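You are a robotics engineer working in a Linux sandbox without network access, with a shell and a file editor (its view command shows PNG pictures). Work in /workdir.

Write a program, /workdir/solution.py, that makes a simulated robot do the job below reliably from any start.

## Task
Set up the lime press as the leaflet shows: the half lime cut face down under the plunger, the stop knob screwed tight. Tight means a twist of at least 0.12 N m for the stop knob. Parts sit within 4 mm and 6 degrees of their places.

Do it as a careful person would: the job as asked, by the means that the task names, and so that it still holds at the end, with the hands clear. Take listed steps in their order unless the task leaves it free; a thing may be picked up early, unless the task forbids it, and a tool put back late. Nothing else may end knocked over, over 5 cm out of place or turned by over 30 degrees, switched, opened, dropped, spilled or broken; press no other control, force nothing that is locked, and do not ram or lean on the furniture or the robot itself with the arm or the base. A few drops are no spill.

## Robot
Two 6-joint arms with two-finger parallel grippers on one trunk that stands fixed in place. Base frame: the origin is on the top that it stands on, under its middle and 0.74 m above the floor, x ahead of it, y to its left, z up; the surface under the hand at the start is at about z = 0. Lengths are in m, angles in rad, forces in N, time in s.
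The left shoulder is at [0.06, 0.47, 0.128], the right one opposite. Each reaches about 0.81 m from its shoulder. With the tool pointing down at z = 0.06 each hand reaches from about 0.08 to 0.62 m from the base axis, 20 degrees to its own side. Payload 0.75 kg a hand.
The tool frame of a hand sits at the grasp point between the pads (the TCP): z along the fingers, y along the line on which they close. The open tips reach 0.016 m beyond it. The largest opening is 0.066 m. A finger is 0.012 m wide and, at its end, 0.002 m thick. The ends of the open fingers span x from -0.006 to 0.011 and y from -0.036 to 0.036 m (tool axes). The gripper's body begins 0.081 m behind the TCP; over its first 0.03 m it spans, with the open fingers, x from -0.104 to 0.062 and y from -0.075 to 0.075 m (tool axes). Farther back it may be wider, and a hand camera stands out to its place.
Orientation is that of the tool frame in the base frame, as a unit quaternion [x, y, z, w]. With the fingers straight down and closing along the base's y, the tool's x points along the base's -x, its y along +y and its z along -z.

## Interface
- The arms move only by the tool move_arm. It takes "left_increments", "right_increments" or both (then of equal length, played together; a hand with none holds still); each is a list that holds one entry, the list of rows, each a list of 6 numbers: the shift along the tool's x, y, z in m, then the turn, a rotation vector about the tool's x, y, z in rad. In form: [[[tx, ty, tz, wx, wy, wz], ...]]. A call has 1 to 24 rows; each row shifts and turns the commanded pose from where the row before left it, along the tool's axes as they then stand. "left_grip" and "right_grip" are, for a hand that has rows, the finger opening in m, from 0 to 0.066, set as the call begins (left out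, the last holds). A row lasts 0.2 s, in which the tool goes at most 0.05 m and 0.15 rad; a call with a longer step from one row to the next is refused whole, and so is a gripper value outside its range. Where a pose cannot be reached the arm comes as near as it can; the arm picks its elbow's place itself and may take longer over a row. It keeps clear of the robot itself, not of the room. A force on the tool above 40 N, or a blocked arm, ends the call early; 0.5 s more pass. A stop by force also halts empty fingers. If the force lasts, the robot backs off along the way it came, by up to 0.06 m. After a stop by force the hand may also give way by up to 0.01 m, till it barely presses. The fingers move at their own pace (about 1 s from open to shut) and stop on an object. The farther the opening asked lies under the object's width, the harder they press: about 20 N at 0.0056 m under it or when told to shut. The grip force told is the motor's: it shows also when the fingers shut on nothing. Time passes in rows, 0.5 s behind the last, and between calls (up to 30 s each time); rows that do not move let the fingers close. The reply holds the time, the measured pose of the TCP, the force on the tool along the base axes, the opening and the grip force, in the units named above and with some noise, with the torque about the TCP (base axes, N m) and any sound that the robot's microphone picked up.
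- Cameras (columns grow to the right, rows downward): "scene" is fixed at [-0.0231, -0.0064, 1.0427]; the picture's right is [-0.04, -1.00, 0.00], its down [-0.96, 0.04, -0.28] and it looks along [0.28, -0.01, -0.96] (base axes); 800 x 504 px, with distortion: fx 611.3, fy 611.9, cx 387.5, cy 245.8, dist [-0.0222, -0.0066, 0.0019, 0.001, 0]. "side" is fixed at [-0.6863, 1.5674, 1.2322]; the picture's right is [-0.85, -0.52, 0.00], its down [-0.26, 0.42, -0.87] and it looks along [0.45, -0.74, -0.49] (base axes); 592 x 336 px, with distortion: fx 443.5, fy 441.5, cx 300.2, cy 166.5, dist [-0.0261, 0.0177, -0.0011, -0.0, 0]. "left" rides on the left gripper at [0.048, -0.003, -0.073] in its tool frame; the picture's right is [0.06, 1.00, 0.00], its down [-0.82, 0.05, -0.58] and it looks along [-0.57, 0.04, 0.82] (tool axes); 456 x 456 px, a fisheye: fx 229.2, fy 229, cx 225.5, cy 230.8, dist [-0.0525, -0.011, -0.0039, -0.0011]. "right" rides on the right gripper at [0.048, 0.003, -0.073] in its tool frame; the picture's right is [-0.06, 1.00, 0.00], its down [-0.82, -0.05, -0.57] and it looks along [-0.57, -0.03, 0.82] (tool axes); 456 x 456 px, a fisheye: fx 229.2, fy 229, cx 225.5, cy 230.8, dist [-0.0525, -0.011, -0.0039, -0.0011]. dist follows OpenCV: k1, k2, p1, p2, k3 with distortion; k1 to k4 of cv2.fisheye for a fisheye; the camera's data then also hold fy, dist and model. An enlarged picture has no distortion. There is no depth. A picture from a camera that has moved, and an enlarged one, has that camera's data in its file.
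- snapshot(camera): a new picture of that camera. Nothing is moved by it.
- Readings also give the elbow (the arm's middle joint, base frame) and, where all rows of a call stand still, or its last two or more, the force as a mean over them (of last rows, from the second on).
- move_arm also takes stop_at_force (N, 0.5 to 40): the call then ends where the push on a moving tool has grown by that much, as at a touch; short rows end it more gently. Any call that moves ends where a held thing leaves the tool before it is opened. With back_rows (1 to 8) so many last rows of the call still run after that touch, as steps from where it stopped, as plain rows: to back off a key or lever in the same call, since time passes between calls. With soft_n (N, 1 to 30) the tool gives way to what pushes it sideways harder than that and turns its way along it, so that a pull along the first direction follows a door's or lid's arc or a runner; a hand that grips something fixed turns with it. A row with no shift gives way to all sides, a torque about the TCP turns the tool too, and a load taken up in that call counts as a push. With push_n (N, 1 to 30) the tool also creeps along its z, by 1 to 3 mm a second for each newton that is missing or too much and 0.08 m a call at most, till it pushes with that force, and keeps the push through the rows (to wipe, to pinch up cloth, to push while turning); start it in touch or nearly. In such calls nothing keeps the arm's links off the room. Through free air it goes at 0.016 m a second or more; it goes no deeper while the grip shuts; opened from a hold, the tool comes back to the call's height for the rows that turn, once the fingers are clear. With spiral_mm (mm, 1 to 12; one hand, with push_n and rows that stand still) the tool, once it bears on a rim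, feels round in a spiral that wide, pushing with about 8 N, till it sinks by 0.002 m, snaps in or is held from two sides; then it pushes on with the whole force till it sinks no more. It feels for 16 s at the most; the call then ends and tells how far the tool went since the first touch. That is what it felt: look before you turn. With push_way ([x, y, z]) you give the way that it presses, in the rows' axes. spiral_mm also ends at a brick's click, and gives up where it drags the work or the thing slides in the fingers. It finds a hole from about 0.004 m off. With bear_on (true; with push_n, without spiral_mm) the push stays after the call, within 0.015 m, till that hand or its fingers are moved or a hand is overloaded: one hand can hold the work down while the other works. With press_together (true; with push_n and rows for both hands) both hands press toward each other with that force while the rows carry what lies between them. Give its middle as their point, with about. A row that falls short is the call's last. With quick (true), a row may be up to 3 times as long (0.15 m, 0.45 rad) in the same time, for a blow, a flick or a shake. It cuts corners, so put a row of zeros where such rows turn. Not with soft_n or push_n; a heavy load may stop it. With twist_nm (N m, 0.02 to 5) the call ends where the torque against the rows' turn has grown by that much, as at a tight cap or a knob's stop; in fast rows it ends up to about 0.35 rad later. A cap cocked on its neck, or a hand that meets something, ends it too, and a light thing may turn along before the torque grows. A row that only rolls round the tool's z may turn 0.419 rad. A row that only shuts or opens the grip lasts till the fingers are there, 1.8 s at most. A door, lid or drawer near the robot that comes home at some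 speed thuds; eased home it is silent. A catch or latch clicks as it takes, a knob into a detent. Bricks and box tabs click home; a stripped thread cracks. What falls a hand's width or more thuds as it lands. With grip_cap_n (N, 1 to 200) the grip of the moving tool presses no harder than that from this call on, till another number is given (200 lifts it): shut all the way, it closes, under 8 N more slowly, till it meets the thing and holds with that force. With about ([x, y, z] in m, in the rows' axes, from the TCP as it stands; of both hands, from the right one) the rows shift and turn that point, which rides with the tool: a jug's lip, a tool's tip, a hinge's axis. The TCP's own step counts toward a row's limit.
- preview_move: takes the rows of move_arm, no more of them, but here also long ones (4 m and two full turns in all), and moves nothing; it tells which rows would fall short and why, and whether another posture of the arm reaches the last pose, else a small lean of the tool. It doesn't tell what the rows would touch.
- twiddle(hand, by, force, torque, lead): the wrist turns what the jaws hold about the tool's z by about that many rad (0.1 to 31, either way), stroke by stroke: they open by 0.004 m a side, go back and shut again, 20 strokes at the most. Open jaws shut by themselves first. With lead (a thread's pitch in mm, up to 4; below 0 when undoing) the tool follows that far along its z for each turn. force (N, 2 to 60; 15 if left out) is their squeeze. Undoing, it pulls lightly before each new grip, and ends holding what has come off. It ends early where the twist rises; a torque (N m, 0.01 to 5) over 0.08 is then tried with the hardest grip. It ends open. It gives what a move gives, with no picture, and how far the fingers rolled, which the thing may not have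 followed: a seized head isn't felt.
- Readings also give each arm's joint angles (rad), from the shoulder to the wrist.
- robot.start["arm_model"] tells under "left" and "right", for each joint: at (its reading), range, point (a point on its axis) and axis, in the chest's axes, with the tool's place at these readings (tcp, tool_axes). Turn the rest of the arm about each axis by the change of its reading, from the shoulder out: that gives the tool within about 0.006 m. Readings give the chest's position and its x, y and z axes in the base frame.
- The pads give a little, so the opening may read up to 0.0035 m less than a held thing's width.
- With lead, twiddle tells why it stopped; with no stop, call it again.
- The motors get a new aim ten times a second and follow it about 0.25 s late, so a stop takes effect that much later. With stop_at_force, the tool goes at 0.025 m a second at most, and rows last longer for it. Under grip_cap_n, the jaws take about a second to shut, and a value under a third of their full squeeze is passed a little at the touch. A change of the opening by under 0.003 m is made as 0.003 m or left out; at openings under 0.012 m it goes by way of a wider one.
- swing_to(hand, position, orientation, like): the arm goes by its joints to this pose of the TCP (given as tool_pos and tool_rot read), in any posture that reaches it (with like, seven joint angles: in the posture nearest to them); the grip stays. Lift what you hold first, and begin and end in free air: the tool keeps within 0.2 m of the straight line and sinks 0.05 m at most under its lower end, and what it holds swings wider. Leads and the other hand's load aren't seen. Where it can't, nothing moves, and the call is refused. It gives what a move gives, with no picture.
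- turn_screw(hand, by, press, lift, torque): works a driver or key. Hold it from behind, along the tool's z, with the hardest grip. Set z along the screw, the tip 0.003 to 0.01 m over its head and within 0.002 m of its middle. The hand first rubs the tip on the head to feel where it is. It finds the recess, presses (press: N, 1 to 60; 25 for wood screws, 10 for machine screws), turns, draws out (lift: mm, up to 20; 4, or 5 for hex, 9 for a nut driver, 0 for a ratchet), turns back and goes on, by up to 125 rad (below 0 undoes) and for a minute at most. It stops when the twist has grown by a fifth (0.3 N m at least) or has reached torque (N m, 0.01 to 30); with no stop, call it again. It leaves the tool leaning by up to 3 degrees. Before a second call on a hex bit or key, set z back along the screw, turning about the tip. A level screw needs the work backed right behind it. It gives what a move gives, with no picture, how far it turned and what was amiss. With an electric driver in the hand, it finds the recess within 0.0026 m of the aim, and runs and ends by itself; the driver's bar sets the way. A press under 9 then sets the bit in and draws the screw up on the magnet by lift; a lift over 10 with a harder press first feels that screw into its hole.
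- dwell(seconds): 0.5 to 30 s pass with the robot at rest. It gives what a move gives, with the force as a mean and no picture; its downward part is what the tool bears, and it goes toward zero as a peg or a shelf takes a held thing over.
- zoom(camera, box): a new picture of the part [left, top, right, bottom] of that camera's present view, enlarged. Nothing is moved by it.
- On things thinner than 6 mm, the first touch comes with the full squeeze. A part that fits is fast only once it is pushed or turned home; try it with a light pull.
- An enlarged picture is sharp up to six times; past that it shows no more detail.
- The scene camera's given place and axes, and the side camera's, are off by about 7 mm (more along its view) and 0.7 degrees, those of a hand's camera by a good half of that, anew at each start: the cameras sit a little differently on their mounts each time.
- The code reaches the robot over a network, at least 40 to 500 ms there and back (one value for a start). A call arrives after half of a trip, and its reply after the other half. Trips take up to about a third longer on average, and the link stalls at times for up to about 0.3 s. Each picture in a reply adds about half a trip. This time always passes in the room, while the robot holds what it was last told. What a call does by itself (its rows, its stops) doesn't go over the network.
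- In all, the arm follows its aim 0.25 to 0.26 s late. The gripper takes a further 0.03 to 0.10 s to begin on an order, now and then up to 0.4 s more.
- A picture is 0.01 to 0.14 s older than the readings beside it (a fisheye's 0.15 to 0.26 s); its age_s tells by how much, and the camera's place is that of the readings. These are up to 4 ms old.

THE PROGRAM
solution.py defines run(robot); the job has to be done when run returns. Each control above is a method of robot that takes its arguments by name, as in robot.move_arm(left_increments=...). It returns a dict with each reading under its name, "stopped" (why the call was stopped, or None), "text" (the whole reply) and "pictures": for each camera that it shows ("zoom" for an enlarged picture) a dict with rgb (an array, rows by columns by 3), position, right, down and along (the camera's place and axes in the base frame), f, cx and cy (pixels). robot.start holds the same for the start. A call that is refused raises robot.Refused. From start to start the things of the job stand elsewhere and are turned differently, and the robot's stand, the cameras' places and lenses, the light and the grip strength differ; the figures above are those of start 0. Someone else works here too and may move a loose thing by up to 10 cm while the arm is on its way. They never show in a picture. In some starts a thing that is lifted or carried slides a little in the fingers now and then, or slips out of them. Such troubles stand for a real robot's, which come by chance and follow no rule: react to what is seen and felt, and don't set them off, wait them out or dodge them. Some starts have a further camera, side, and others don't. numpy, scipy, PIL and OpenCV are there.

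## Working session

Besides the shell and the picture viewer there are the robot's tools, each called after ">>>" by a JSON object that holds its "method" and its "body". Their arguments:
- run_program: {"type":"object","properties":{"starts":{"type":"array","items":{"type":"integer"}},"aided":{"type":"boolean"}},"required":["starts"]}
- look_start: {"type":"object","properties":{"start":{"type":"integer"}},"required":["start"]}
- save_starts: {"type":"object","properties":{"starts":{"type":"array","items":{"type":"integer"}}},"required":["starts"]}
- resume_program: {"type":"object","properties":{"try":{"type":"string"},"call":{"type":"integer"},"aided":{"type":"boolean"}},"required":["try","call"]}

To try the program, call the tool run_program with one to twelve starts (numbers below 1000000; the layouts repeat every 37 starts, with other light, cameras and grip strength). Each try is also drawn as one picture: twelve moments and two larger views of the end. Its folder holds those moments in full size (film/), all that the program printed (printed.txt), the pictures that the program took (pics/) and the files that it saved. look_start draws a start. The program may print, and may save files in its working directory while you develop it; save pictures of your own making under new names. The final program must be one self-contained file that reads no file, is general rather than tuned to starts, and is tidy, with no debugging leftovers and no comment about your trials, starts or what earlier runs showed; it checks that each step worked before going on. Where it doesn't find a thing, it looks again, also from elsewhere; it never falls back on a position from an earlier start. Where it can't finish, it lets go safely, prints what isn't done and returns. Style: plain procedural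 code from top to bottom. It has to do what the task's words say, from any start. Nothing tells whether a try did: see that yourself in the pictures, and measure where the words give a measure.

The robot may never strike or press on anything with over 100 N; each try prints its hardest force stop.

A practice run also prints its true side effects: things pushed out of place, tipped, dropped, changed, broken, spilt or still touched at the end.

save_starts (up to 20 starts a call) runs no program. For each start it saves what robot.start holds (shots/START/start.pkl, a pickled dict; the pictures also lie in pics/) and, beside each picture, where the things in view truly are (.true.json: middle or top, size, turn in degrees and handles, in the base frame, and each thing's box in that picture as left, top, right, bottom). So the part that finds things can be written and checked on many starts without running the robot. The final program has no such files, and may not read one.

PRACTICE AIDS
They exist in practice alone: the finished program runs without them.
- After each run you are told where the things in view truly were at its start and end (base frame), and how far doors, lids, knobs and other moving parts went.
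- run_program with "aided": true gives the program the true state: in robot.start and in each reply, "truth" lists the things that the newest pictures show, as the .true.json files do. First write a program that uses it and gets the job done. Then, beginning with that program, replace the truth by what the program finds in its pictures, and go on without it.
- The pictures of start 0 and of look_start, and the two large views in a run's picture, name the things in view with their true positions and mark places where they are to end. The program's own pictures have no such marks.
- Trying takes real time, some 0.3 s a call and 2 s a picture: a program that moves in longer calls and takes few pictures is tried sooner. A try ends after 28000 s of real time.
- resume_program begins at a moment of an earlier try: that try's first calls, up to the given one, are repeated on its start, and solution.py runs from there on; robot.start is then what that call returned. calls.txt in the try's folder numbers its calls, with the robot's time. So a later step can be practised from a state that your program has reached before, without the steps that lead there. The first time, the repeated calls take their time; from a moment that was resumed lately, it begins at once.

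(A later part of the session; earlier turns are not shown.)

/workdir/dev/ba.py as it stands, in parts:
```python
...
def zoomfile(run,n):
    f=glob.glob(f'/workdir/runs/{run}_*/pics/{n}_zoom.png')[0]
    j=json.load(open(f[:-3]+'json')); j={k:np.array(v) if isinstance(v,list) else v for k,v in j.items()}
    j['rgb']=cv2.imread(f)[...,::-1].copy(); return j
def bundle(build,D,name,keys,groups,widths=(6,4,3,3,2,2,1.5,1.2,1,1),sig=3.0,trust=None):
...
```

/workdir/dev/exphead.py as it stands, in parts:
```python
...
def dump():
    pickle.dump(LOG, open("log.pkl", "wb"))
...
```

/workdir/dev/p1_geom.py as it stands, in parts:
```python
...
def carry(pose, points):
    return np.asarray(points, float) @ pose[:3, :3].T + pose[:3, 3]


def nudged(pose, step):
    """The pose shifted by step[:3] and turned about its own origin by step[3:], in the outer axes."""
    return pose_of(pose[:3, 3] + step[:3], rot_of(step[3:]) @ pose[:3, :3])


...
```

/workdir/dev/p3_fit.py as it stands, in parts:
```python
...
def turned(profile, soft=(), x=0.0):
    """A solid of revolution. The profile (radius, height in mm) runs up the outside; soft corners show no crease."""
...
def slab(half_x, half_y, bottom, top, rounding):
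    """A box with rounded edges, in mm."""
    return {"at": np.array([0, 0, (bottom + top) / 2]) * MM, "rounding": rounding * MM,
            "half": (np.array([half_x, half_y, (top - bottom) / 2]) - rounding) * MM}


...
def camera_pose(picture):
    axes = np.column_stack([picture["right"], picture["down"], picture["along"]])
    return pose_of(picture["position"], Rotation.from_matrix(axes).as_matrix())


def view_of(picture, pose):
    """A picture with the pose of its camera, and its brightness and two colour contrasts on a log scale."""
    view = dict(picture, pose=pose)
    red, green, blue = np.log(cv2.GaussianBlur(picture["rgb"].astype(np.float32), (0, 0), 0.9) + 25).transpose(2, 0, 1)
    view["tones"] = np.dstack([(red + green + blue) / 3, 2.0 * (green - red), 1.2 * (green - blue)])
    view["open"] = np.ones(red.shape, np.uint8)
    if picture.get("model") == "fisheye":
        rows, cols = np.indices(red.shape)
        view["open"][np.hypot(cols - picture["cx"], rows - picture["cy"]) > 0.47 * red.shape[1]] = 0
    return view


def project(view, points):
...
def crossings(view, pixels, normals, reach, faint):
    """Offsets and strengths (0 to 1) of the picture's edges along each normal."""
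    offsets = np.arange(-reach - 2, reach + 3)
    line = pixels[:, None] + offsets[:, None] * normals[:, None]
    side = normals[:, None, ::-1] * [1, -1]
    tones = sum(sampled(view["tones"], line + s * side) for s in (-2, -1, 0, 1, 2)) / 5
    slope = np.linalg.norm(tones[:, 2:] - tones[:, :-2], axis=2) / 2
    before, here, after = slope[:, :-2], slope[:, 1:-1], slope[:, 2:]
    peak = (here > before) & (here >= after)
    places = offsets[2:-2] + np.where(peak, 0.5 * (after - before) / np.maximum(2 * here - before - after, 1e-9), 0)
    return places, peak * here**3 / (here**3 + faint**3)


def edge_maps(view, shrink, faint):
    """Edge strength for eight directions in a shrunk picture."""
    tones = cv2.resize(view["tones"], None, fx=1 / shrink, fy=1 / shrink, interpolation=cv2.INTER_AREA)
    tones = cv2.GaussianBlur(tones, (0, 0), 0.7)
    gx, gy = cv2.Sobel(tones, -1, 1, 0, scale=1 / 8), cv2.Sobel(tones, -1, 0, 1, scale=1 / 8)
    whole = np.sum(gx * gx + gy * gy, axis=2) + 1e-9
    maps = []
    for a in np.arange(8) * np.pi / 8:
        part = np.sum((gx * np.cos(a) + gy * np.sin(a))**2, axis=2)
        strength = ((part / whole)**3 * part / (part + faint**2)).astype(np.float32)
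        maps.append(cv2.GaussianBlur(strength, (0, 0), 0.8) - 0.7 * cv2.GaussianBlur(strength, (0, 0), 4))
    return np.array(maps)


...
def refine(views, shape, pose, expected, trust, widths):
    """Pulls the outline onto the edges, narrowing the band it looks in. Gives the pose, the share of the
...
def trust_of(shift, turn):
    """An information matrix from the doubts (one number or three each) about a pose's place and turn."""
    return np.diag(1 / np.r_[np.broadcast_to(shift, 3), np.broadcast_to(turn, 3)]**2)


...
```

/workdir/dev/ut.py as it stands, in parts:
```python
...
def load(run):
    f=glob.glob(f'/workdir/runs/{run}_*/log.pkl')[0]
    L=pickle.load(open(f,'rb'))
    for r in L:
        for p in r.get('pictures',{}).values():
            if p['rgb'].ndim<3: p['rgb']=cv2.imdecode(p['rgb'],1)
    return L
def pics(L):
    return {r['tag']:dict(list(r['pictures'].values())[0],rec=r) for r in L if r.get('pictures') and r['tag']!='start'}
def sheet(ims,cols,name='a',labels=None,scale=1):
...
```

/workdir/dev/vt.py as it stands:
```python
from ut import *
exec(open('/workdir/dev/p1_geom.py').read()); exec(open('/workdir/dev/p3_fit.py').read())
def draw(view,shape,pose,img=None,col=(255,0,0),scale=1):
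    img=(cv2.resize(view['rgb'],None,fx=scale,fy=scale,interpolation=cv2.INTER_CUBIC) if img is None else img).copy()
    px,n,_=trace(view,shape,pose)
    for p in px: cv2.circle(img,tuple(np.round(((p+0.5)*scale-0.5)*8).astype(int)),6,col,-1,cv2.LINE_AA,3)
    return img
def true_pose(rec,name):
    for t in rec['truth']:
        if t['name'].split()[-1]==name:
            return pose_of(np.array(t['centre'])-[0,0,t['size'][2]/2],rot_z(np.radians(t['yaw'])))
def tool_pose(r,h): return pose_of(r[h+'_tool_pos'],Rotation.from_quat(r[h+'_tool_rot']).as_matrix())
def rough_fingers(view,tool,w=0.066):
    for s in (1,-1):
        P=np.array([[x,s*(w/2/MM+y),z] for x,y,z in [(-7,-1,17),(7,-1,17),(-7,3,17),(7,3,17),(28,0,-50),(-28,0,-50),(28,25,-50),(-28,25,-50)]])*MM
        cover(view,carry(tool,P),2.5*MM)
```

View /workdir/pics/b.png

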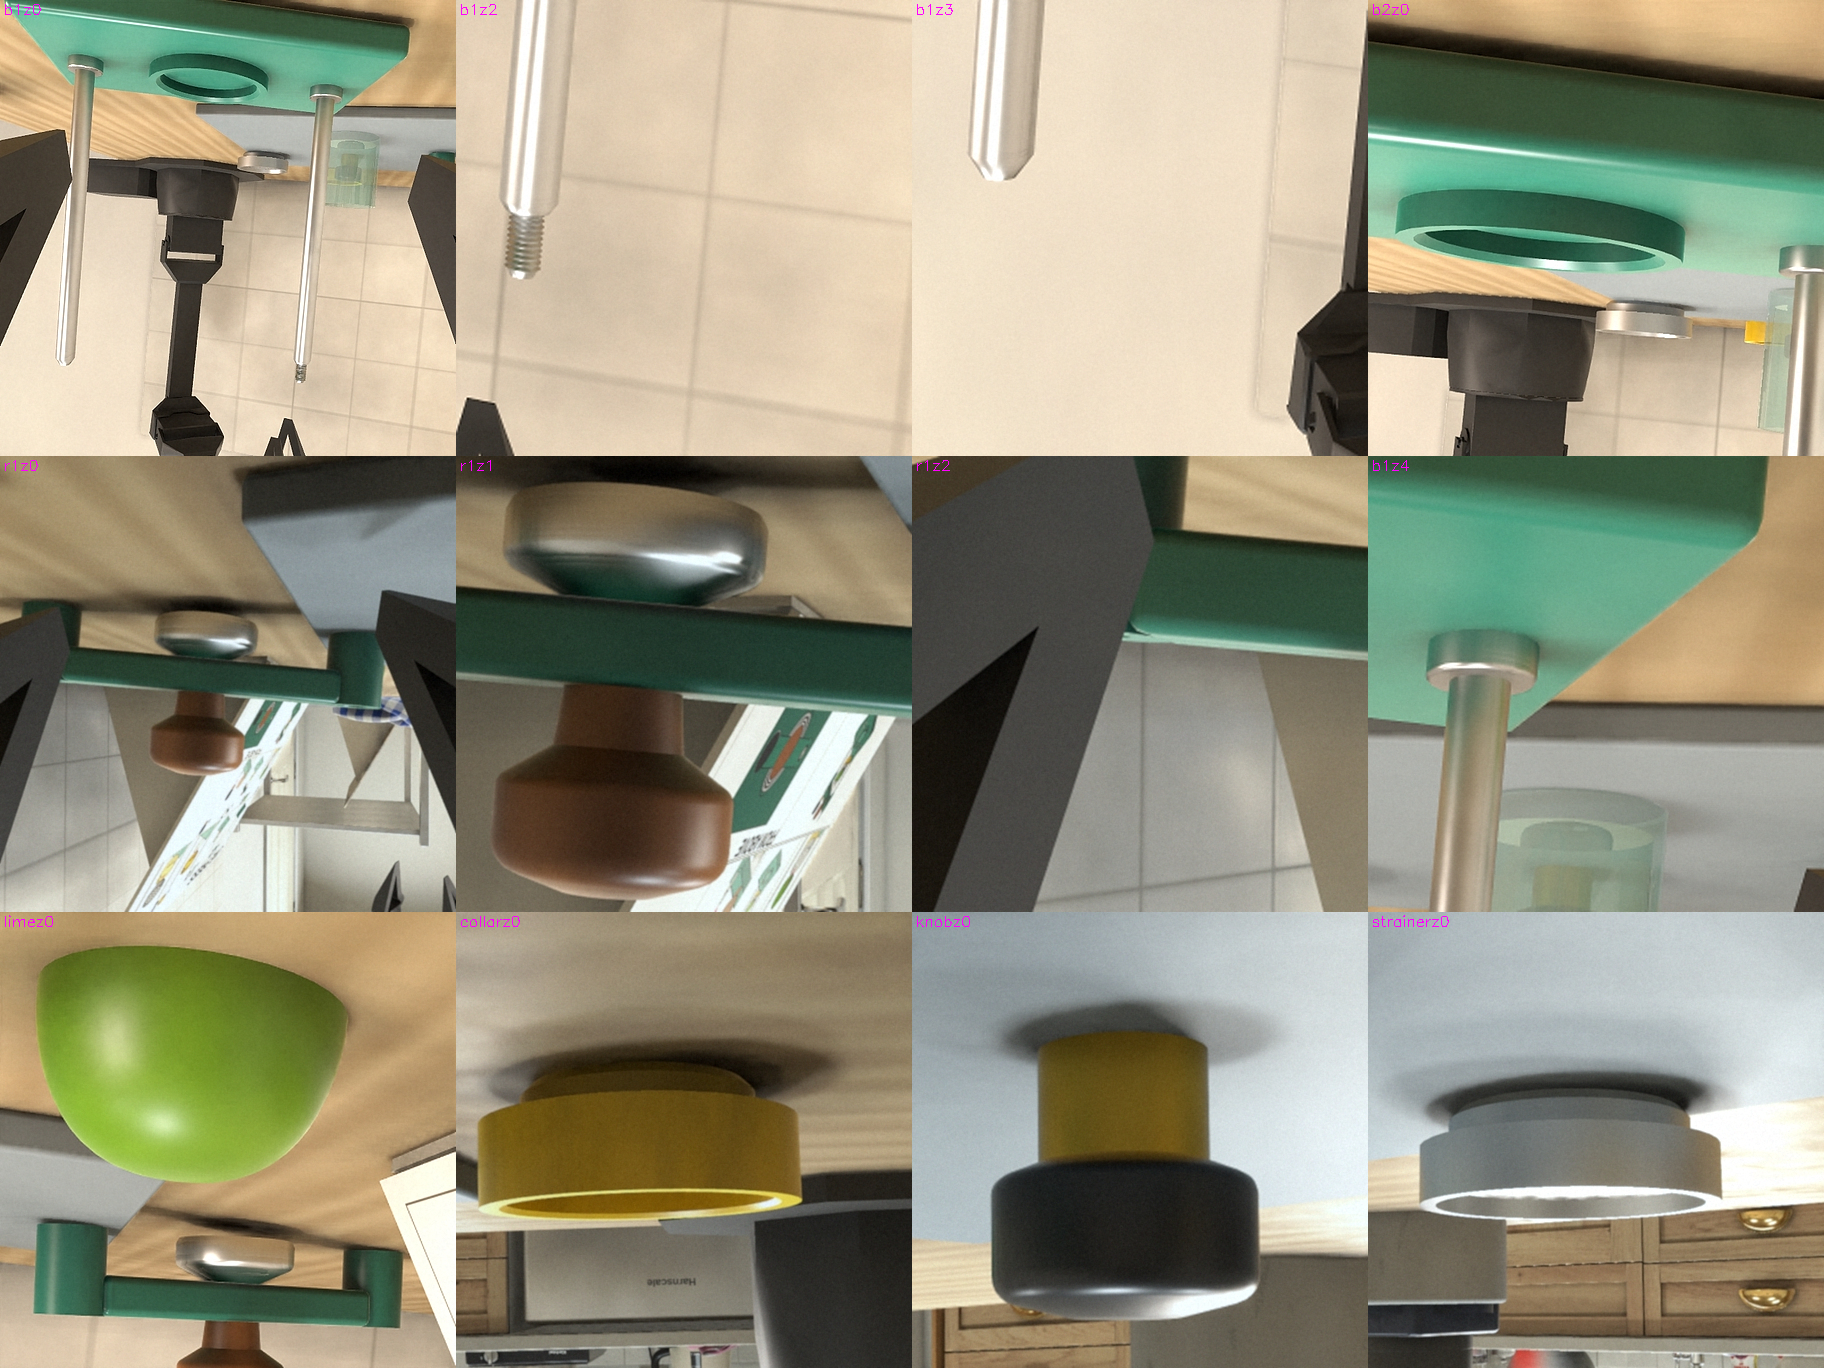

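```bash
cd /workdir/dev && cat > shapes0.py <<'E'
def build(d):
    S={}
    S['base']={'pieces':[slab(87.5,57.5,d['pb'],d['pt'],d['pr']),
        turned([(0,5),(d['ro'],5),(d['ro'],d['rt']),(d['rc'],d['rt']),(d['ri'],d['rb']),(d['ri'],d['pt']),(0,d['pt'])]),
        turned([(0,5),(d['cr'],5),(d['cr'],d['ct']),(d['p'],d['ct']),(d['p'],d['t1']),(d['tr'],183),(0,183)],soft=(3,4),x=-d['px']),
        turned([(0,5),(d['cr'],5),(d['cr'],d['ct']),(d['p'],d['ct']),(d['p'],d['s1']),(d['sr'],d['s2']),(d['th'],d['s2']),(d['th'],d['s3']),(d['er'],d['s4']),(0,d['s4'])],soft=(3,4,6,7),x=d['px'])]}
    S['collar']={'pieces':[turned([(d['ch'],0),(d['cs0'],0),(d['cs'],d['csz']),(d['cs'],d['cf']),(29,d['cf']),(29,22),(d['c1'],22),(d['c2'],d['c2z']),(d['c2'],d['c3z']),(d['ch'],d['chz']),(d['ch'],0)],soft=(2,3))]}
    S['strainer']={'pieces':[turned([(0,0),(d['ss0'],0),(d['ss'],d['ssz']),(d['ss'],d['sf']),(29,d['sf']),(29,18),(d['si'],18),(d['si'],d['sz']),(0,d['sz'])],soft=(2,3))]}
    S['glass']={'clear':True,'faint':0.006,'pieces':[turned([(0,0),(d['g0'],0),(26,60),(d['gi'],60),(d['gi0'],d['gz']),(0,d['gz'])])]}
    S['lime']={'pieces':[turned([(0,0),(22.5,0)]+[(22.5*np.cos(a),d['l0']+(d['lh']-d['l0'])*np.sin(a)) for a in np.radians(np.arange(0,90,10))]+[(0,d['lh'])],soft=range(2,13))]}
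    S['knob']={'pieces':[turned([(0,0),(d['kb'],0),(d['kb'],d['k0']),(14-d['kc0'],d['k0']),(14,d['k0']+d['kc0']),(14,d['k1']),(d['kr2'],d['k2']),(0,28)],soft=range(3,8))]}
    sl=[(d['bh'],d['b0']),(12,d['b0']),(12,d['b1']),(d['bc'],d['b1']),(d['bh'],d['b1']-d['bcz']),(d['bh'],d['b0'])]
    S['bar']={'pieces':[slab(d['bl'],d['bw'],d['bb'],d['b1'],d['br']),turned(sl,x=65),turned(sl,x=-65),
        turned([(0,0),(22,0),(22,d['u1']),(d['u2r'],d['u2']),(d['wn'],d['u3']),(d['wn'],d['w0']),(d['wr'],d['w2']),(d['wr'],d['w3']),(d['w4r'],d['w4']),(0,64)],soft=(2,3,4,5,6,7,8,9))]}
    return S
D=dict(pb=0,pt=16,pr=2.5,ro=32,rt=22,rc=28,ri=26.7,rb=20.5,cr=9,ct=22,p=5,t1=178,tr=2.5,px=65,s1=162,sr=4,s2=164,th=3,s3=172.5,er=2,s4=174,
 ch=12,cs0=17,csz=4,cs=22.5,cf=8,c1=25.5,c2=24.5,c2z=21,c3z=13,chz=2,ss0=20,ssz=3.5,ss=24,sf=8,si=25.5,sz=12,g0=26,gi0=23.5,gi=23.5,gz=6,l0=1,lh=25,
 kb=9,k0=14,kc0=1.5,k1=25,kr2=11.5,k2=27.3,bh=5.8,b0=2,b1=30,bc=6.6,bcz=1,bl=56,bw=10,bb=18,br=2,u1=8,u2r=20,u2=12,u3=18,wn=10,w0=42,wr=20,w2=48,w3=58,w4r=16,w4=62)
E
cat > t2.py <<'E'
from ba import *
from scipy.optimize import least_squares
exec(open('shapes0.py').read())
P={**{'8'+k:v for k,v in pics(load('008')).items()},**pics(load('009')),**{'s'+k:v for k,v in pics(load('010')).items()}}
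V=lambda k: view_of(P[k],camera_pose(P[k]))
sc=zoomfile('004','006'); sc=view_of(sc,camera_pose(sc))
Ta,Tb,Tc,Td=true_pose(P['sb1']['rec'],'base'),true_pose(P['b4']['rec'],'base'),true_pose(P['b4']['rec'],'base'),None
obs=[(0,V('sb1z0'),'ct-',(85,66)),(0,V('sb1z0'),'ct+',(326,94)),(0,V('sb1z3'),'tall',(87,180)),(0,V('sb1z2'),'tip',(65,278)),(0,V('sb1z2'),'sh',(71,215)),(0,V('sb1z4'),'ct+',(113,221)),(0,V('sb1z0'),'ring',(209,83)),
 (1,sc,'tall',(175,81)),(1,sc,'tip',(568,162)),(1,sc,'ct-',(235,219)),(1,sc,'ct+',(577,293)),(1,sc,'ring',(405,256))]
vs=V('sb1z0')
def res(x):
    ct,tip,sh,rt=x[:4]; F={'ct-':(-65,0,ct),'ct+':(65,0,ct),'tall':(-65,0,183),'tip':(65,0,tip),'sh':(65,0,sh),'ring':(0,0,rt)}
    T=[nudged(Ta,x[4:10]),nudged(Tb,x[10:16])]
    return np.r_[np.concatenate([project(v,carry(T[i],np.array(F[f])*MM))-p for i,v,f,p in obs]),x[4:7]/0.02,x[7:10]/0.05,x[10:13]/0.02,x[13:]/0.01]
r=least_squares(res,np.r_[22,174,164,22,np.zeros(12)],x_scale=np.r_[np.ones(4),np.full(12,1e-3)]); print(r.x, r.fun.round(1))
E
python3 t2.py
```

```text
[ 25.5705 187.2035 176.4602  25.6559  -0.0122   0.0095  -0.0173   0.0177  -0.054   -0.1159  -0.0067  -0.0031  -0.0102   0.0011   0.0049  -0.0067] [ 0.1  1.  -0.5  3.6 -0.2  0.   0.1 -0.  -0.2 -0.   0.2 -1.3  0.6 -0.  -0.5  0.3  0.5 -0.2  0.4 -0.  -0.6  0.1  0.2 -0.2 -0.6  0.5 -0.9  0.4 -1.1 -2.3 -0.3 -0.2 -0.5  0.1  0.5 -0.7]
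```

```bash
cd /workdir/dev && sed -i "s/(d\['tr'\],183),(0,183)/(d['tr'],d['t2']),(0,d['t2'])/; s/(d\['er'\],d\['s4'\]),(0,d\['s4'\])/(d['er'],183),(0,183)/; s/t1=178,/t1=174.5,t2=179,/; s/s1=162,sr=4,s2=164,th=3,s3=172.5,er=2,s4=174/s1=171,sr=4,s2=173,th=3,s3=181.5,er=2/" shapes0.py && cat > t2.py <<'E'
from ba import *
import sys
exec(open('shapes0.py').read())
P={**{'8'+k:v for k,v in pics(load('008')).items()},**pics(load('009')),**{'s'+k:v for k,v in pics(load('010')).items()}}
def group(name,ks,D,h,kick=np.zeros(6)):
    vs=[]
    for k in ks:
        p=P[k] if isinstance(k,str) else k; v=view_of(p,camera_pose(p))
        if 'rec' in p: rough_fingers(v,tool_pose(p['rec']['at'],h))
        vs.append(v)
    T0=nudged(true_pose(P[ks[0] if isinstance(ks[0],str) else 'b1']['rec'],name),kick)
    rng=np.random.default_rng(0); best=None
    for t in range(6):
        T,s,_=fit(vs[:1],build(D)[name],nudged(T0,rng.normal(size=6)*np.r_[[.004]*3,[2.5*DEG]*3]*(t>0)),trust_of(0.02,5*DEG),0.03)
        if best is None or s>best[0]: best=(s,T)
    return [vs,best[1],T0]
W=(3,2,2,1.5,1.5,1.2,1,1)
ims=[]
def show(G,name,idx):
    for g in G: x=gap(g[1],g[2]); print('   ',(x[:3]/MM).round(1),(x[3:]/DEG).round(1), '%.2f'%refine(g[0],build(D)[name],g[1],g[1],trust_of(.01,.1),(1,))[1])
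    ims.extend(draw(G[a][0][b],build(D)[name],G[a][1]) for a,b in idx)
if __name__=='__main__':
    G=[group('base',ks,D,'left') for ks in (['sb1z0','sb1z1','sb1z2','sb1z3','sb1z4','sb1z5'],['8base1z'],['8base2z'],['8base4z'],['b2','b2z1'],['b3','b3z1'],['b4','b4z2','b4z1'],['b5','b5z3','b5z1'],[zoomfile('004','006')],['sb3z0'])]
    D=bundle(build,D,'base','pb pr pt ro rt rc ri rb cr ct t1 t2 tr px s1 sr s2 s3 er p th'.split(),G,W,1.5)
    show(G,'base',((0,0),(0,2),(0,3),(5,1),(6,1),(7,1)))
    G=[group('bar',ks,D,h) for ks,h in ((['r1z0','r1z2','r1z3','r1z1'],'right'),(['r2z0','r2z1','r2z2','r2z3'],'right'),(['r3z0','r3z1','r3z2','r3z3'],'right'),(['8bar2z'],'right'),([zoomfile('004','007')],''),(['sr1z0','sr1z1','sr1z3'],'right'))]
    D=bundle(build,D,'bar','bh b0 b1 bc bl bw bb u1 u2r u2 wn w0 wr w2 w3 w4r w4'.split(),G,W,1.5)
    show(G,'bar',((0,0),(1,1),(1,2),(2,0),(5,0),(5,1)))
    sheet(ims,4,'b')
    pickle.dump(D,open('D.pkl','wb'))
E
python3 t2.py
```

```text
base share 0.76 pb=0.47±0.27, pr=3.28±0.21, pt=16.59±0.25, ro=32.27±0.04, rt=23.72±0.24, rc=28.24±0.04, ri=26.25±0.05, rb=21.63±0.24, cr=8.83±0.06, ct=22.60±0.25, t1=176.01±0.37, t2=179.86±0.28, tr=2.53±0.09, px=65.53±0.07, s1=170.02±0.40, sr=3.81±0.11, s2=171.91±0.22, s3=181.37±0.53, er=2.02±0.10, p=4.98±0.02, th=2.91±0.07
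    [-13.9   7.2 -13.6] [ 0.9 -3.1 -4.7] 0.83
    [-26.2  -3.   -2.3] [-0.4  3.6 -1.6] 0.79
    [-22.3  -1.7  -0.3] [-1.6  3.4 -1.5] 0.82
    [-12.7   0.3   4.8] [-2.2  2.4 -1.2] 0.77
    [-17.8   2.7  -5.3] [ 1.8  4.4 -3.2] 0.47
    [-8.2  1.   3.2] [-1.6  2.2 -0.9] 0.54
    [-15.4   0.6  -1.4] [-1.6  3.4 -1.4] 0.81
    [-20.   -4.1   1.9] [-2.   3.2 -0.9] 0.87
    [ -5.4  -2.3 -12.8] [ 0.1  0.6 -0.2] 0.92
    [ 3.  13.7  0.2] [ 0.2 -3.   3.3] 0.70
bar share 0.71 bh=5.95±0.07, b0=-0.21±0.13, b1=29.31±0.10, bc=5.65±0.05, bl=56.72±0.10, bw=10.71±0.04, bb=16.28±0.09, u1=8.14±0.28, u2r=19.04±0.53, u2=12.23±0.46, wn=10.05±0.09, w0=42.55±0.27, wr=19.77±0.04, w2=46.08±0.14, w3=57.02±0.18, w4r=17.56±0.21, w4=60.07±0.17
    [ 0.1  2.3 -3. ] [ 1.8  0.9 -2.4] 0.80
    [ 0.3 -4.5 -4.5] [ 1.8  0.9 -2.7] 0.72
    [ 3.2  3.  -0.3] [ 1.7  0.8 -2.8] 0.72
    [ 1.2 -6.2 -4.8] [ 1.7  0.6 -2.7] 0.79
    [ -7.   -4.8 -10.3] [-0.1  0.6 -0.3] 0.83
    [-1.3 -2.3  0. ] [ 1.1  2.8 -1.4] 0.33
```

View /workdir/pics/b.png

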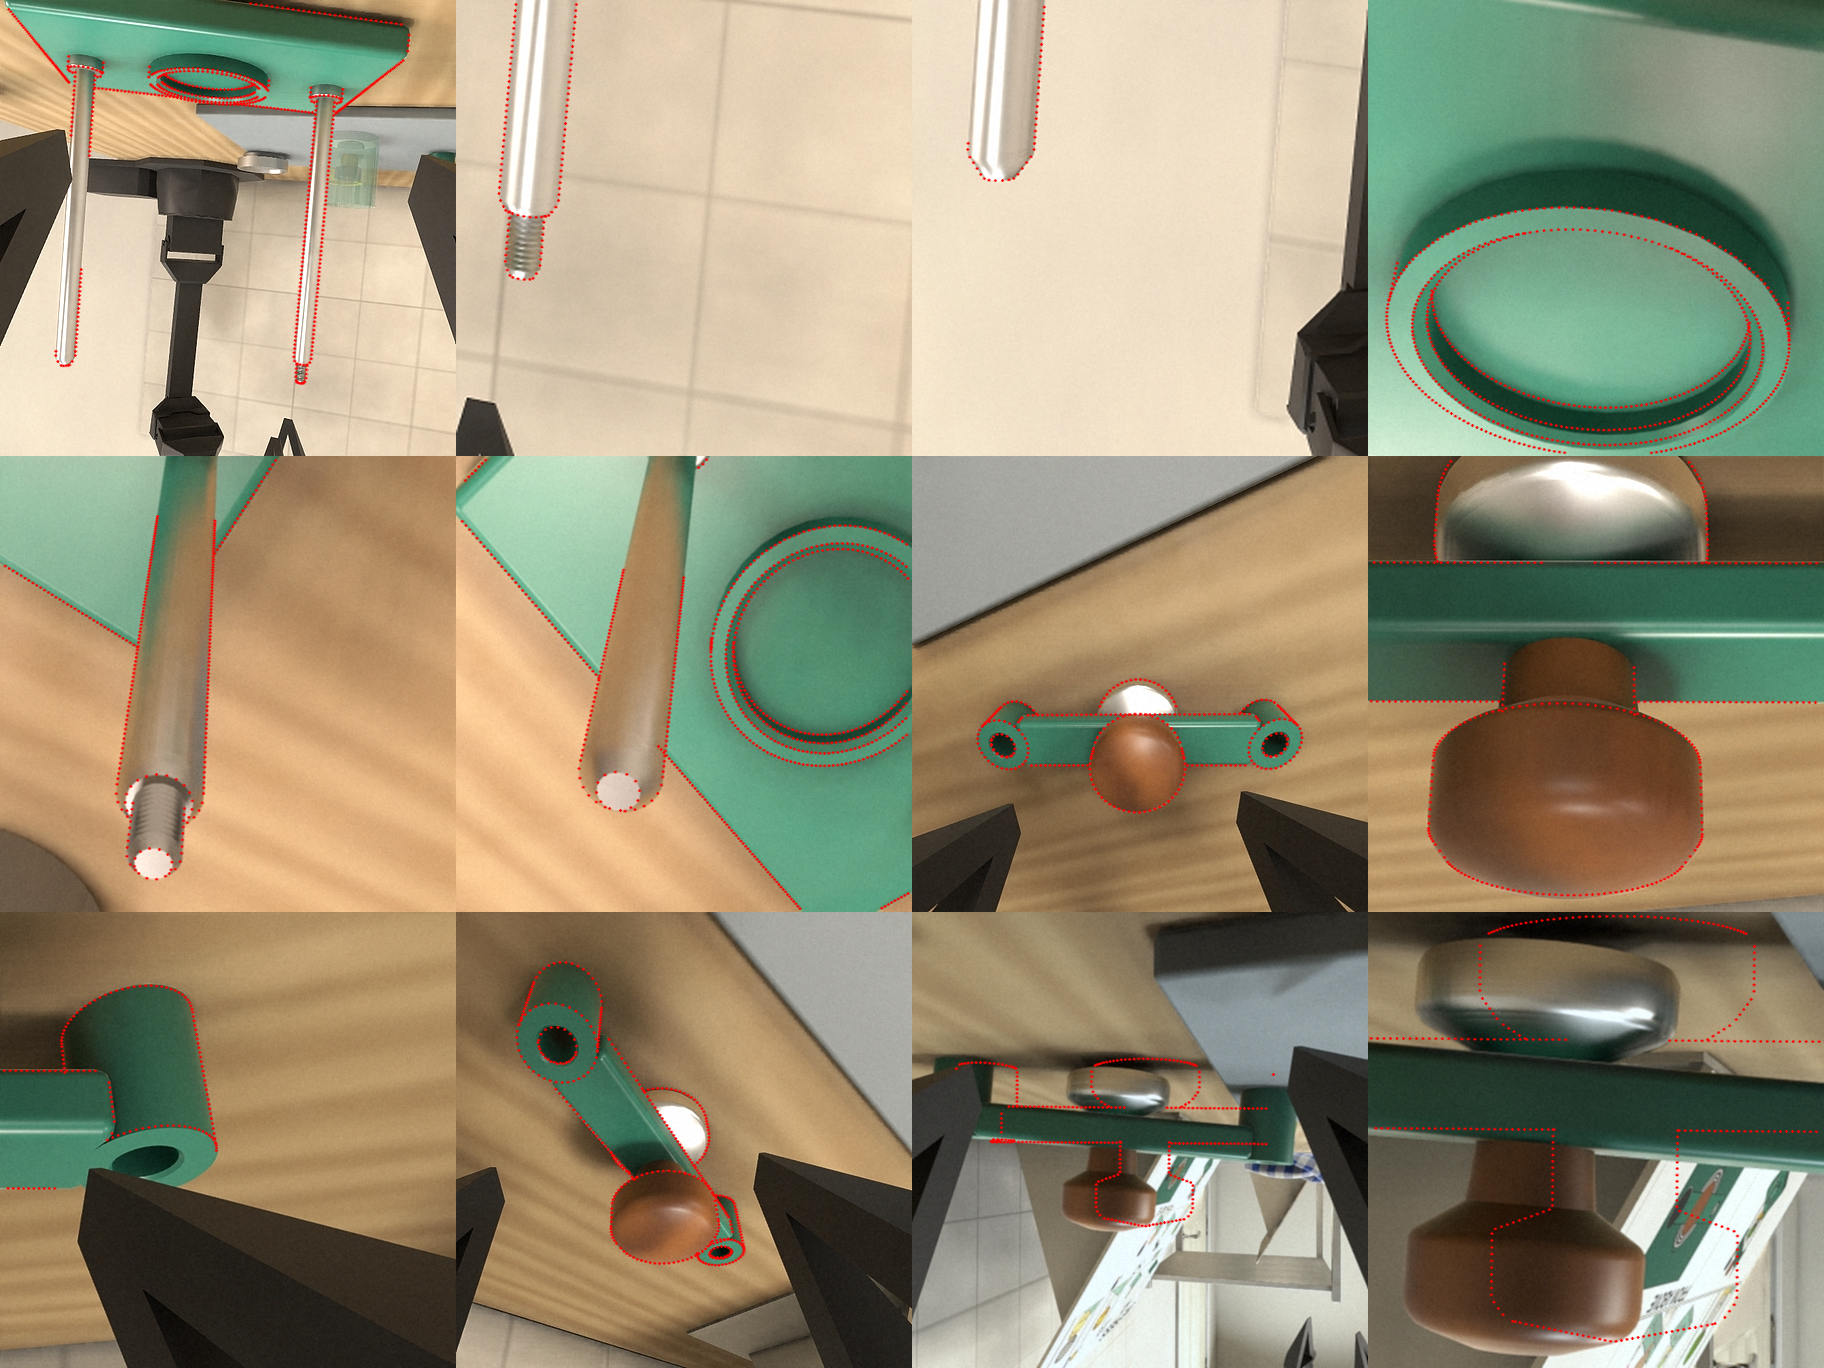

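```bash
cd /workdir/dev && python3 - <<'E'
s=open('p3_fit.py').read()
s=s.replace('''and its brightness and two colour contrasts on a log scale."""''','''and its brightness and two colour contrasts."""''')
s=s.replace('''np.log(cv2.GaussianBlur(picture["rgb"].astype(np.float32), (0, 0), 0.9) + 25).transpose(2, 0, 1)''','''cv2.GaussianBlur(picture["rgb"].astype(np.float32), (0, 0), 0.9).transpose(2, 0, 1)''')
s=s.replace('''np.dstack([(red + green + blue) / 3, 2.0 * (green - red), 1.2 * (green - blue)])''','''np.dstack([(red + green + blue) / 3 + 25, 2.0 * (green - red), 1.0 * (green - blue)])''')
s=s.replace('''    return places, peak * here**3 / (here**3 + faint**3)''','''    return places, peak * here**3 / (here**3 + (faint * tones[:, 2:-2, 0])**3)''')
s=s.replace('''part / (part + faint**2))''','''part / (part + (faint * tones[..., 0])**2))''')
open('p3_fit.py','w').write(s)
s=open('shapes0.py').read()
s=s.replace("[(0,5),(d['ro'],5)","[(0,d['pt']-1),(d['ro'],d['pt']-1),(d['ro'],d['pt'])").replace("(d['ri'],d['pt']),(0,d['pt'])])","(d['ri'],d['pt']),(0,d['pt'])],soft=(1,))")
s=s.replace("[(0,5),(d['cr'],5)","[(0,d['pt']),(d['cr'],d['pt'])")
s+="D.update(pt=16.3,pr=3,ro=32,rt=23.5,rc=28,ri=26.2,rb=21.5,ct=22.4,t1=176,t2=180,s1=170,s2=172,b0=0,b1=29.5,bl=57,bw=10.7,bb=16.3,w2=46,w3=57,w4r=17.5,w4=60)\n"
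open('shapes0.py','w').write(s)
E
cat > t3.py <<'E'
import t2
from t2 import *
def go(name,groups,keys,idx):
    global D
    G=[group(name,ks,D,h,*k) for ks,h,*k in groups]
    D=bundle(build,D,name,keys.split(),G,W,1.5); t2.D=D
    show(G,name,idx)
R='right'
go('base',[(ks,'left') for ks in (['sb1z0','sb1z1','sb1z2','sb1z3','sb1z4','sb1z5'],['8base1z'],['8base2z'],['8base4z'],['b3','b3z1'],['b4','b4z2','b4z1'],['b5','b5z3','b5z1'],[zoomfile('004','006')],['sb2','sb2z0'])],'pb pr pt ro rt rc ri rb cr ct t1 t2 tr px s1 sr s2 s3 er p th',((8,1),))
go('bar',[(['r1z0','r1z2','r1z3','r1z1'],R),(['r2z0','r2z1','r2z2','r2z3'],R),(['r3z0','r3z1','r3z2','r3z3'],R),(['8bar2z'],R),([zoomfile('004','007')],''),(['sr1z0','sr1z1','sr1z3'],R,np.r_[0,0,0,4*DEG*np.array([np.sin(.33),np.cos(.33),0])])],'bh b0 b1 bc bl bw bb u1 u2r u2 wn w0 wr w2 w3 w4r w4',((5,1),))
bd=zoomfile('004','008')
go('collar',[(['8collar1z'],R),(['r6z0'],R),(['scollarz0'],R)],'ch cs0 csz cs cf c1 c2 c2z c3z chz',((1,0),(2,0)))
go('strainer',[(['8strainer1z'],R),(['r7z0'],R),(['sstrainerz0'],R)],'ss0 ssz ss sf si sz',((0,0),(1,0),(2,0)))
go('glass',[(['8glass1z'],R),(['8glass2z'],R),([bd],'')],'g0 gi0 gi gz',((0,0),(1,0)))
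go('knob',[(['8knob1z'],R),(['8knob2z'],R),(['sknobz0'],R)],'kb k0 kc0 k1 kr2 k2',((2,0),))
go('lime',[(['slimez0'],'left'),(['r7z1'],R),(['8knob2'],R)],'l0 lh',((0,0),(1,0)))
sheet(ims,4,'b')
E
python3 t3.py
```

```text
base share 0.84 pb=1.05±0.26, pr=3.53±0.20, pt=17.06±0.25, ro=32.10±0.04, rt=24.19±0.25, rc=28.23±0.05, ri=26.20±0.04, rb=22.17±0.25, cr=8.79±0.06, ct=23.03±0.25, t1=176.13±0.35, t2=179.99±0.28, tr=2.50±0.09, px=65.35±0.07, s1=169.99±0.40, sr=3.80±0.11, s2=171.96±0.22, s3=181.35±0.52, er=1.99±0.10, p=4.99±0.02, th=2.94±0.07
    [-13.6   7.9 -13.8] [ 0.9 -3.1 -4.7] 0.85
    [-26.3  -3.2  -1.7] [-1.7  3.9 -1.6] 0.83
    [-22.4  -1.7   0.2] [-1.6  3.4 -1.4] 0.83
    [-12.4   0.3   5. ] [-2.2  2.4 -1.2] 0.79
    [-7.8  0.4  3.7] [-2.5  2.9 -0. ] 0.78
    [-15.4   0.6  -1.3] [-1.6  3.5 -1.4] 0.84
    [-19.9  -3.9   2. ] [-2.   3.2 -0.9] 0.87
    [ -6.   -2.5 -11. ] [ 0.1  0.5 -0.2] 0.90
    [-11.1   4.9  -9. ] [ 0.5 -3.3 -5.1] 0.81
bar share 0.76 bh=6.00±0.08, b0=-0.41±0.11, b1=29.25±0.10, bc=5.84±0.07, bl=56.62±0.09, bw=10.72±0.03, bb=16.02±0.09, u1=7.97±0.26, u2r=19.50±0.78, u2=11.22±0.62, wn=10.12±0.09, w0=39.26±0.18, wr=19.81±0.04, w2=46.13±0.14, w3=56.94±0.18, w4r=17.50±0.20, w4=60.13±0.16
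    [ 0.2  2.3 -2.8] [ 1.7  0.9 -2.4] 0.81
    [ 0.  -4.4 -4.3] [ 2.   1.3 -2.7] 0.73
    [ 3.3  3.1 -0.2] [ 1.8  0.8 -2.7] 0.75
    [ 0.8 -6.1 -4.4] [ 1.9  1.  -2.7] 0.80
    [ -7.1  -4.7 -10. ] [-0.   0.6 -0.3] 0.82
    [10.9 -0.4  1.8] [ 0.5  3.5 -5.4] 0.68
collar share 0.92 ch=11.95±0.07, cs0=19.60±0.30, csz=3.84±1.20, cs=22.69±1.00, cf=6.94±0.09, c1=25.41±0.06, c2=24.49±0.07, c2z=20.92±0.07, c3z=11.94±0.13, chz=2.91±0.18
    [-1.6 -0.8 -4. ] [ 1.6  0.7 -0. ] 0.93
    [-4.6  6.7 -1.3] [1.2 0.2 0. ] 0.95
    [-5.2  5.7 -1.9] [-0.4  0.6 -0. ] 0.85
strainer share 0.75 ss0=20.46±0.99, ssz=3.21±0.35, ss=25.04±0.39, sf=7.17±0.09, si=25.86±0.07, sz=13.22±0.12
    [-5.9  3.1 -0.9] [ 0.9 -2.8  0. ] 0.79
    [-3.   6.5  2. ] [ 0.7 -3.1  0. ] 0.80
    [-33.4   2.9  27.7] [-0.6  0.7  0. ] 0.61
glass share 0.87 g0=25.26±0.17, gi0=22.09±0.11, gi=22.96±0.12, gz=6.27±0.22
    [-3.5  7.2  5. ] [ 1.   1.2 -0. ] 0.83
    [-3.8  5.6 -0.4] [ 1.3  1.7 -0. ] 0.91
    [-6.9 -3.7 -6.7] [-0.1  0.   0. ] 0.91
knob share 0.85 kb=8.98±0.08, k0=13.65±0.26, kc0=1.01±0.38, k1=24.97±0.30, kr2=11.24±0.46, k2=27.57±0.27
    [-0.6  4.5 -3.5] [ 0.8  1.8 -0. ] 0.87
    [-6.2  3.6  0.6] [ 0.8 -0.5  0. ] 0.87
    [0.2 8.1 2.3] [0.8 2.5 0. ] 0.81
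lime share 0.83 l0=2.05±0.86, lh=26.79±0.43
    [-10.3  -0.2  -8.7] [ 1.6 -3.6  0. ] 0.73
    [-2.4  1.6 -0.2] [0.9 1.1 0. ] 0.93
    [-9.   2.2 -1.4] [0.6 0.4 0. ] 0.93
```

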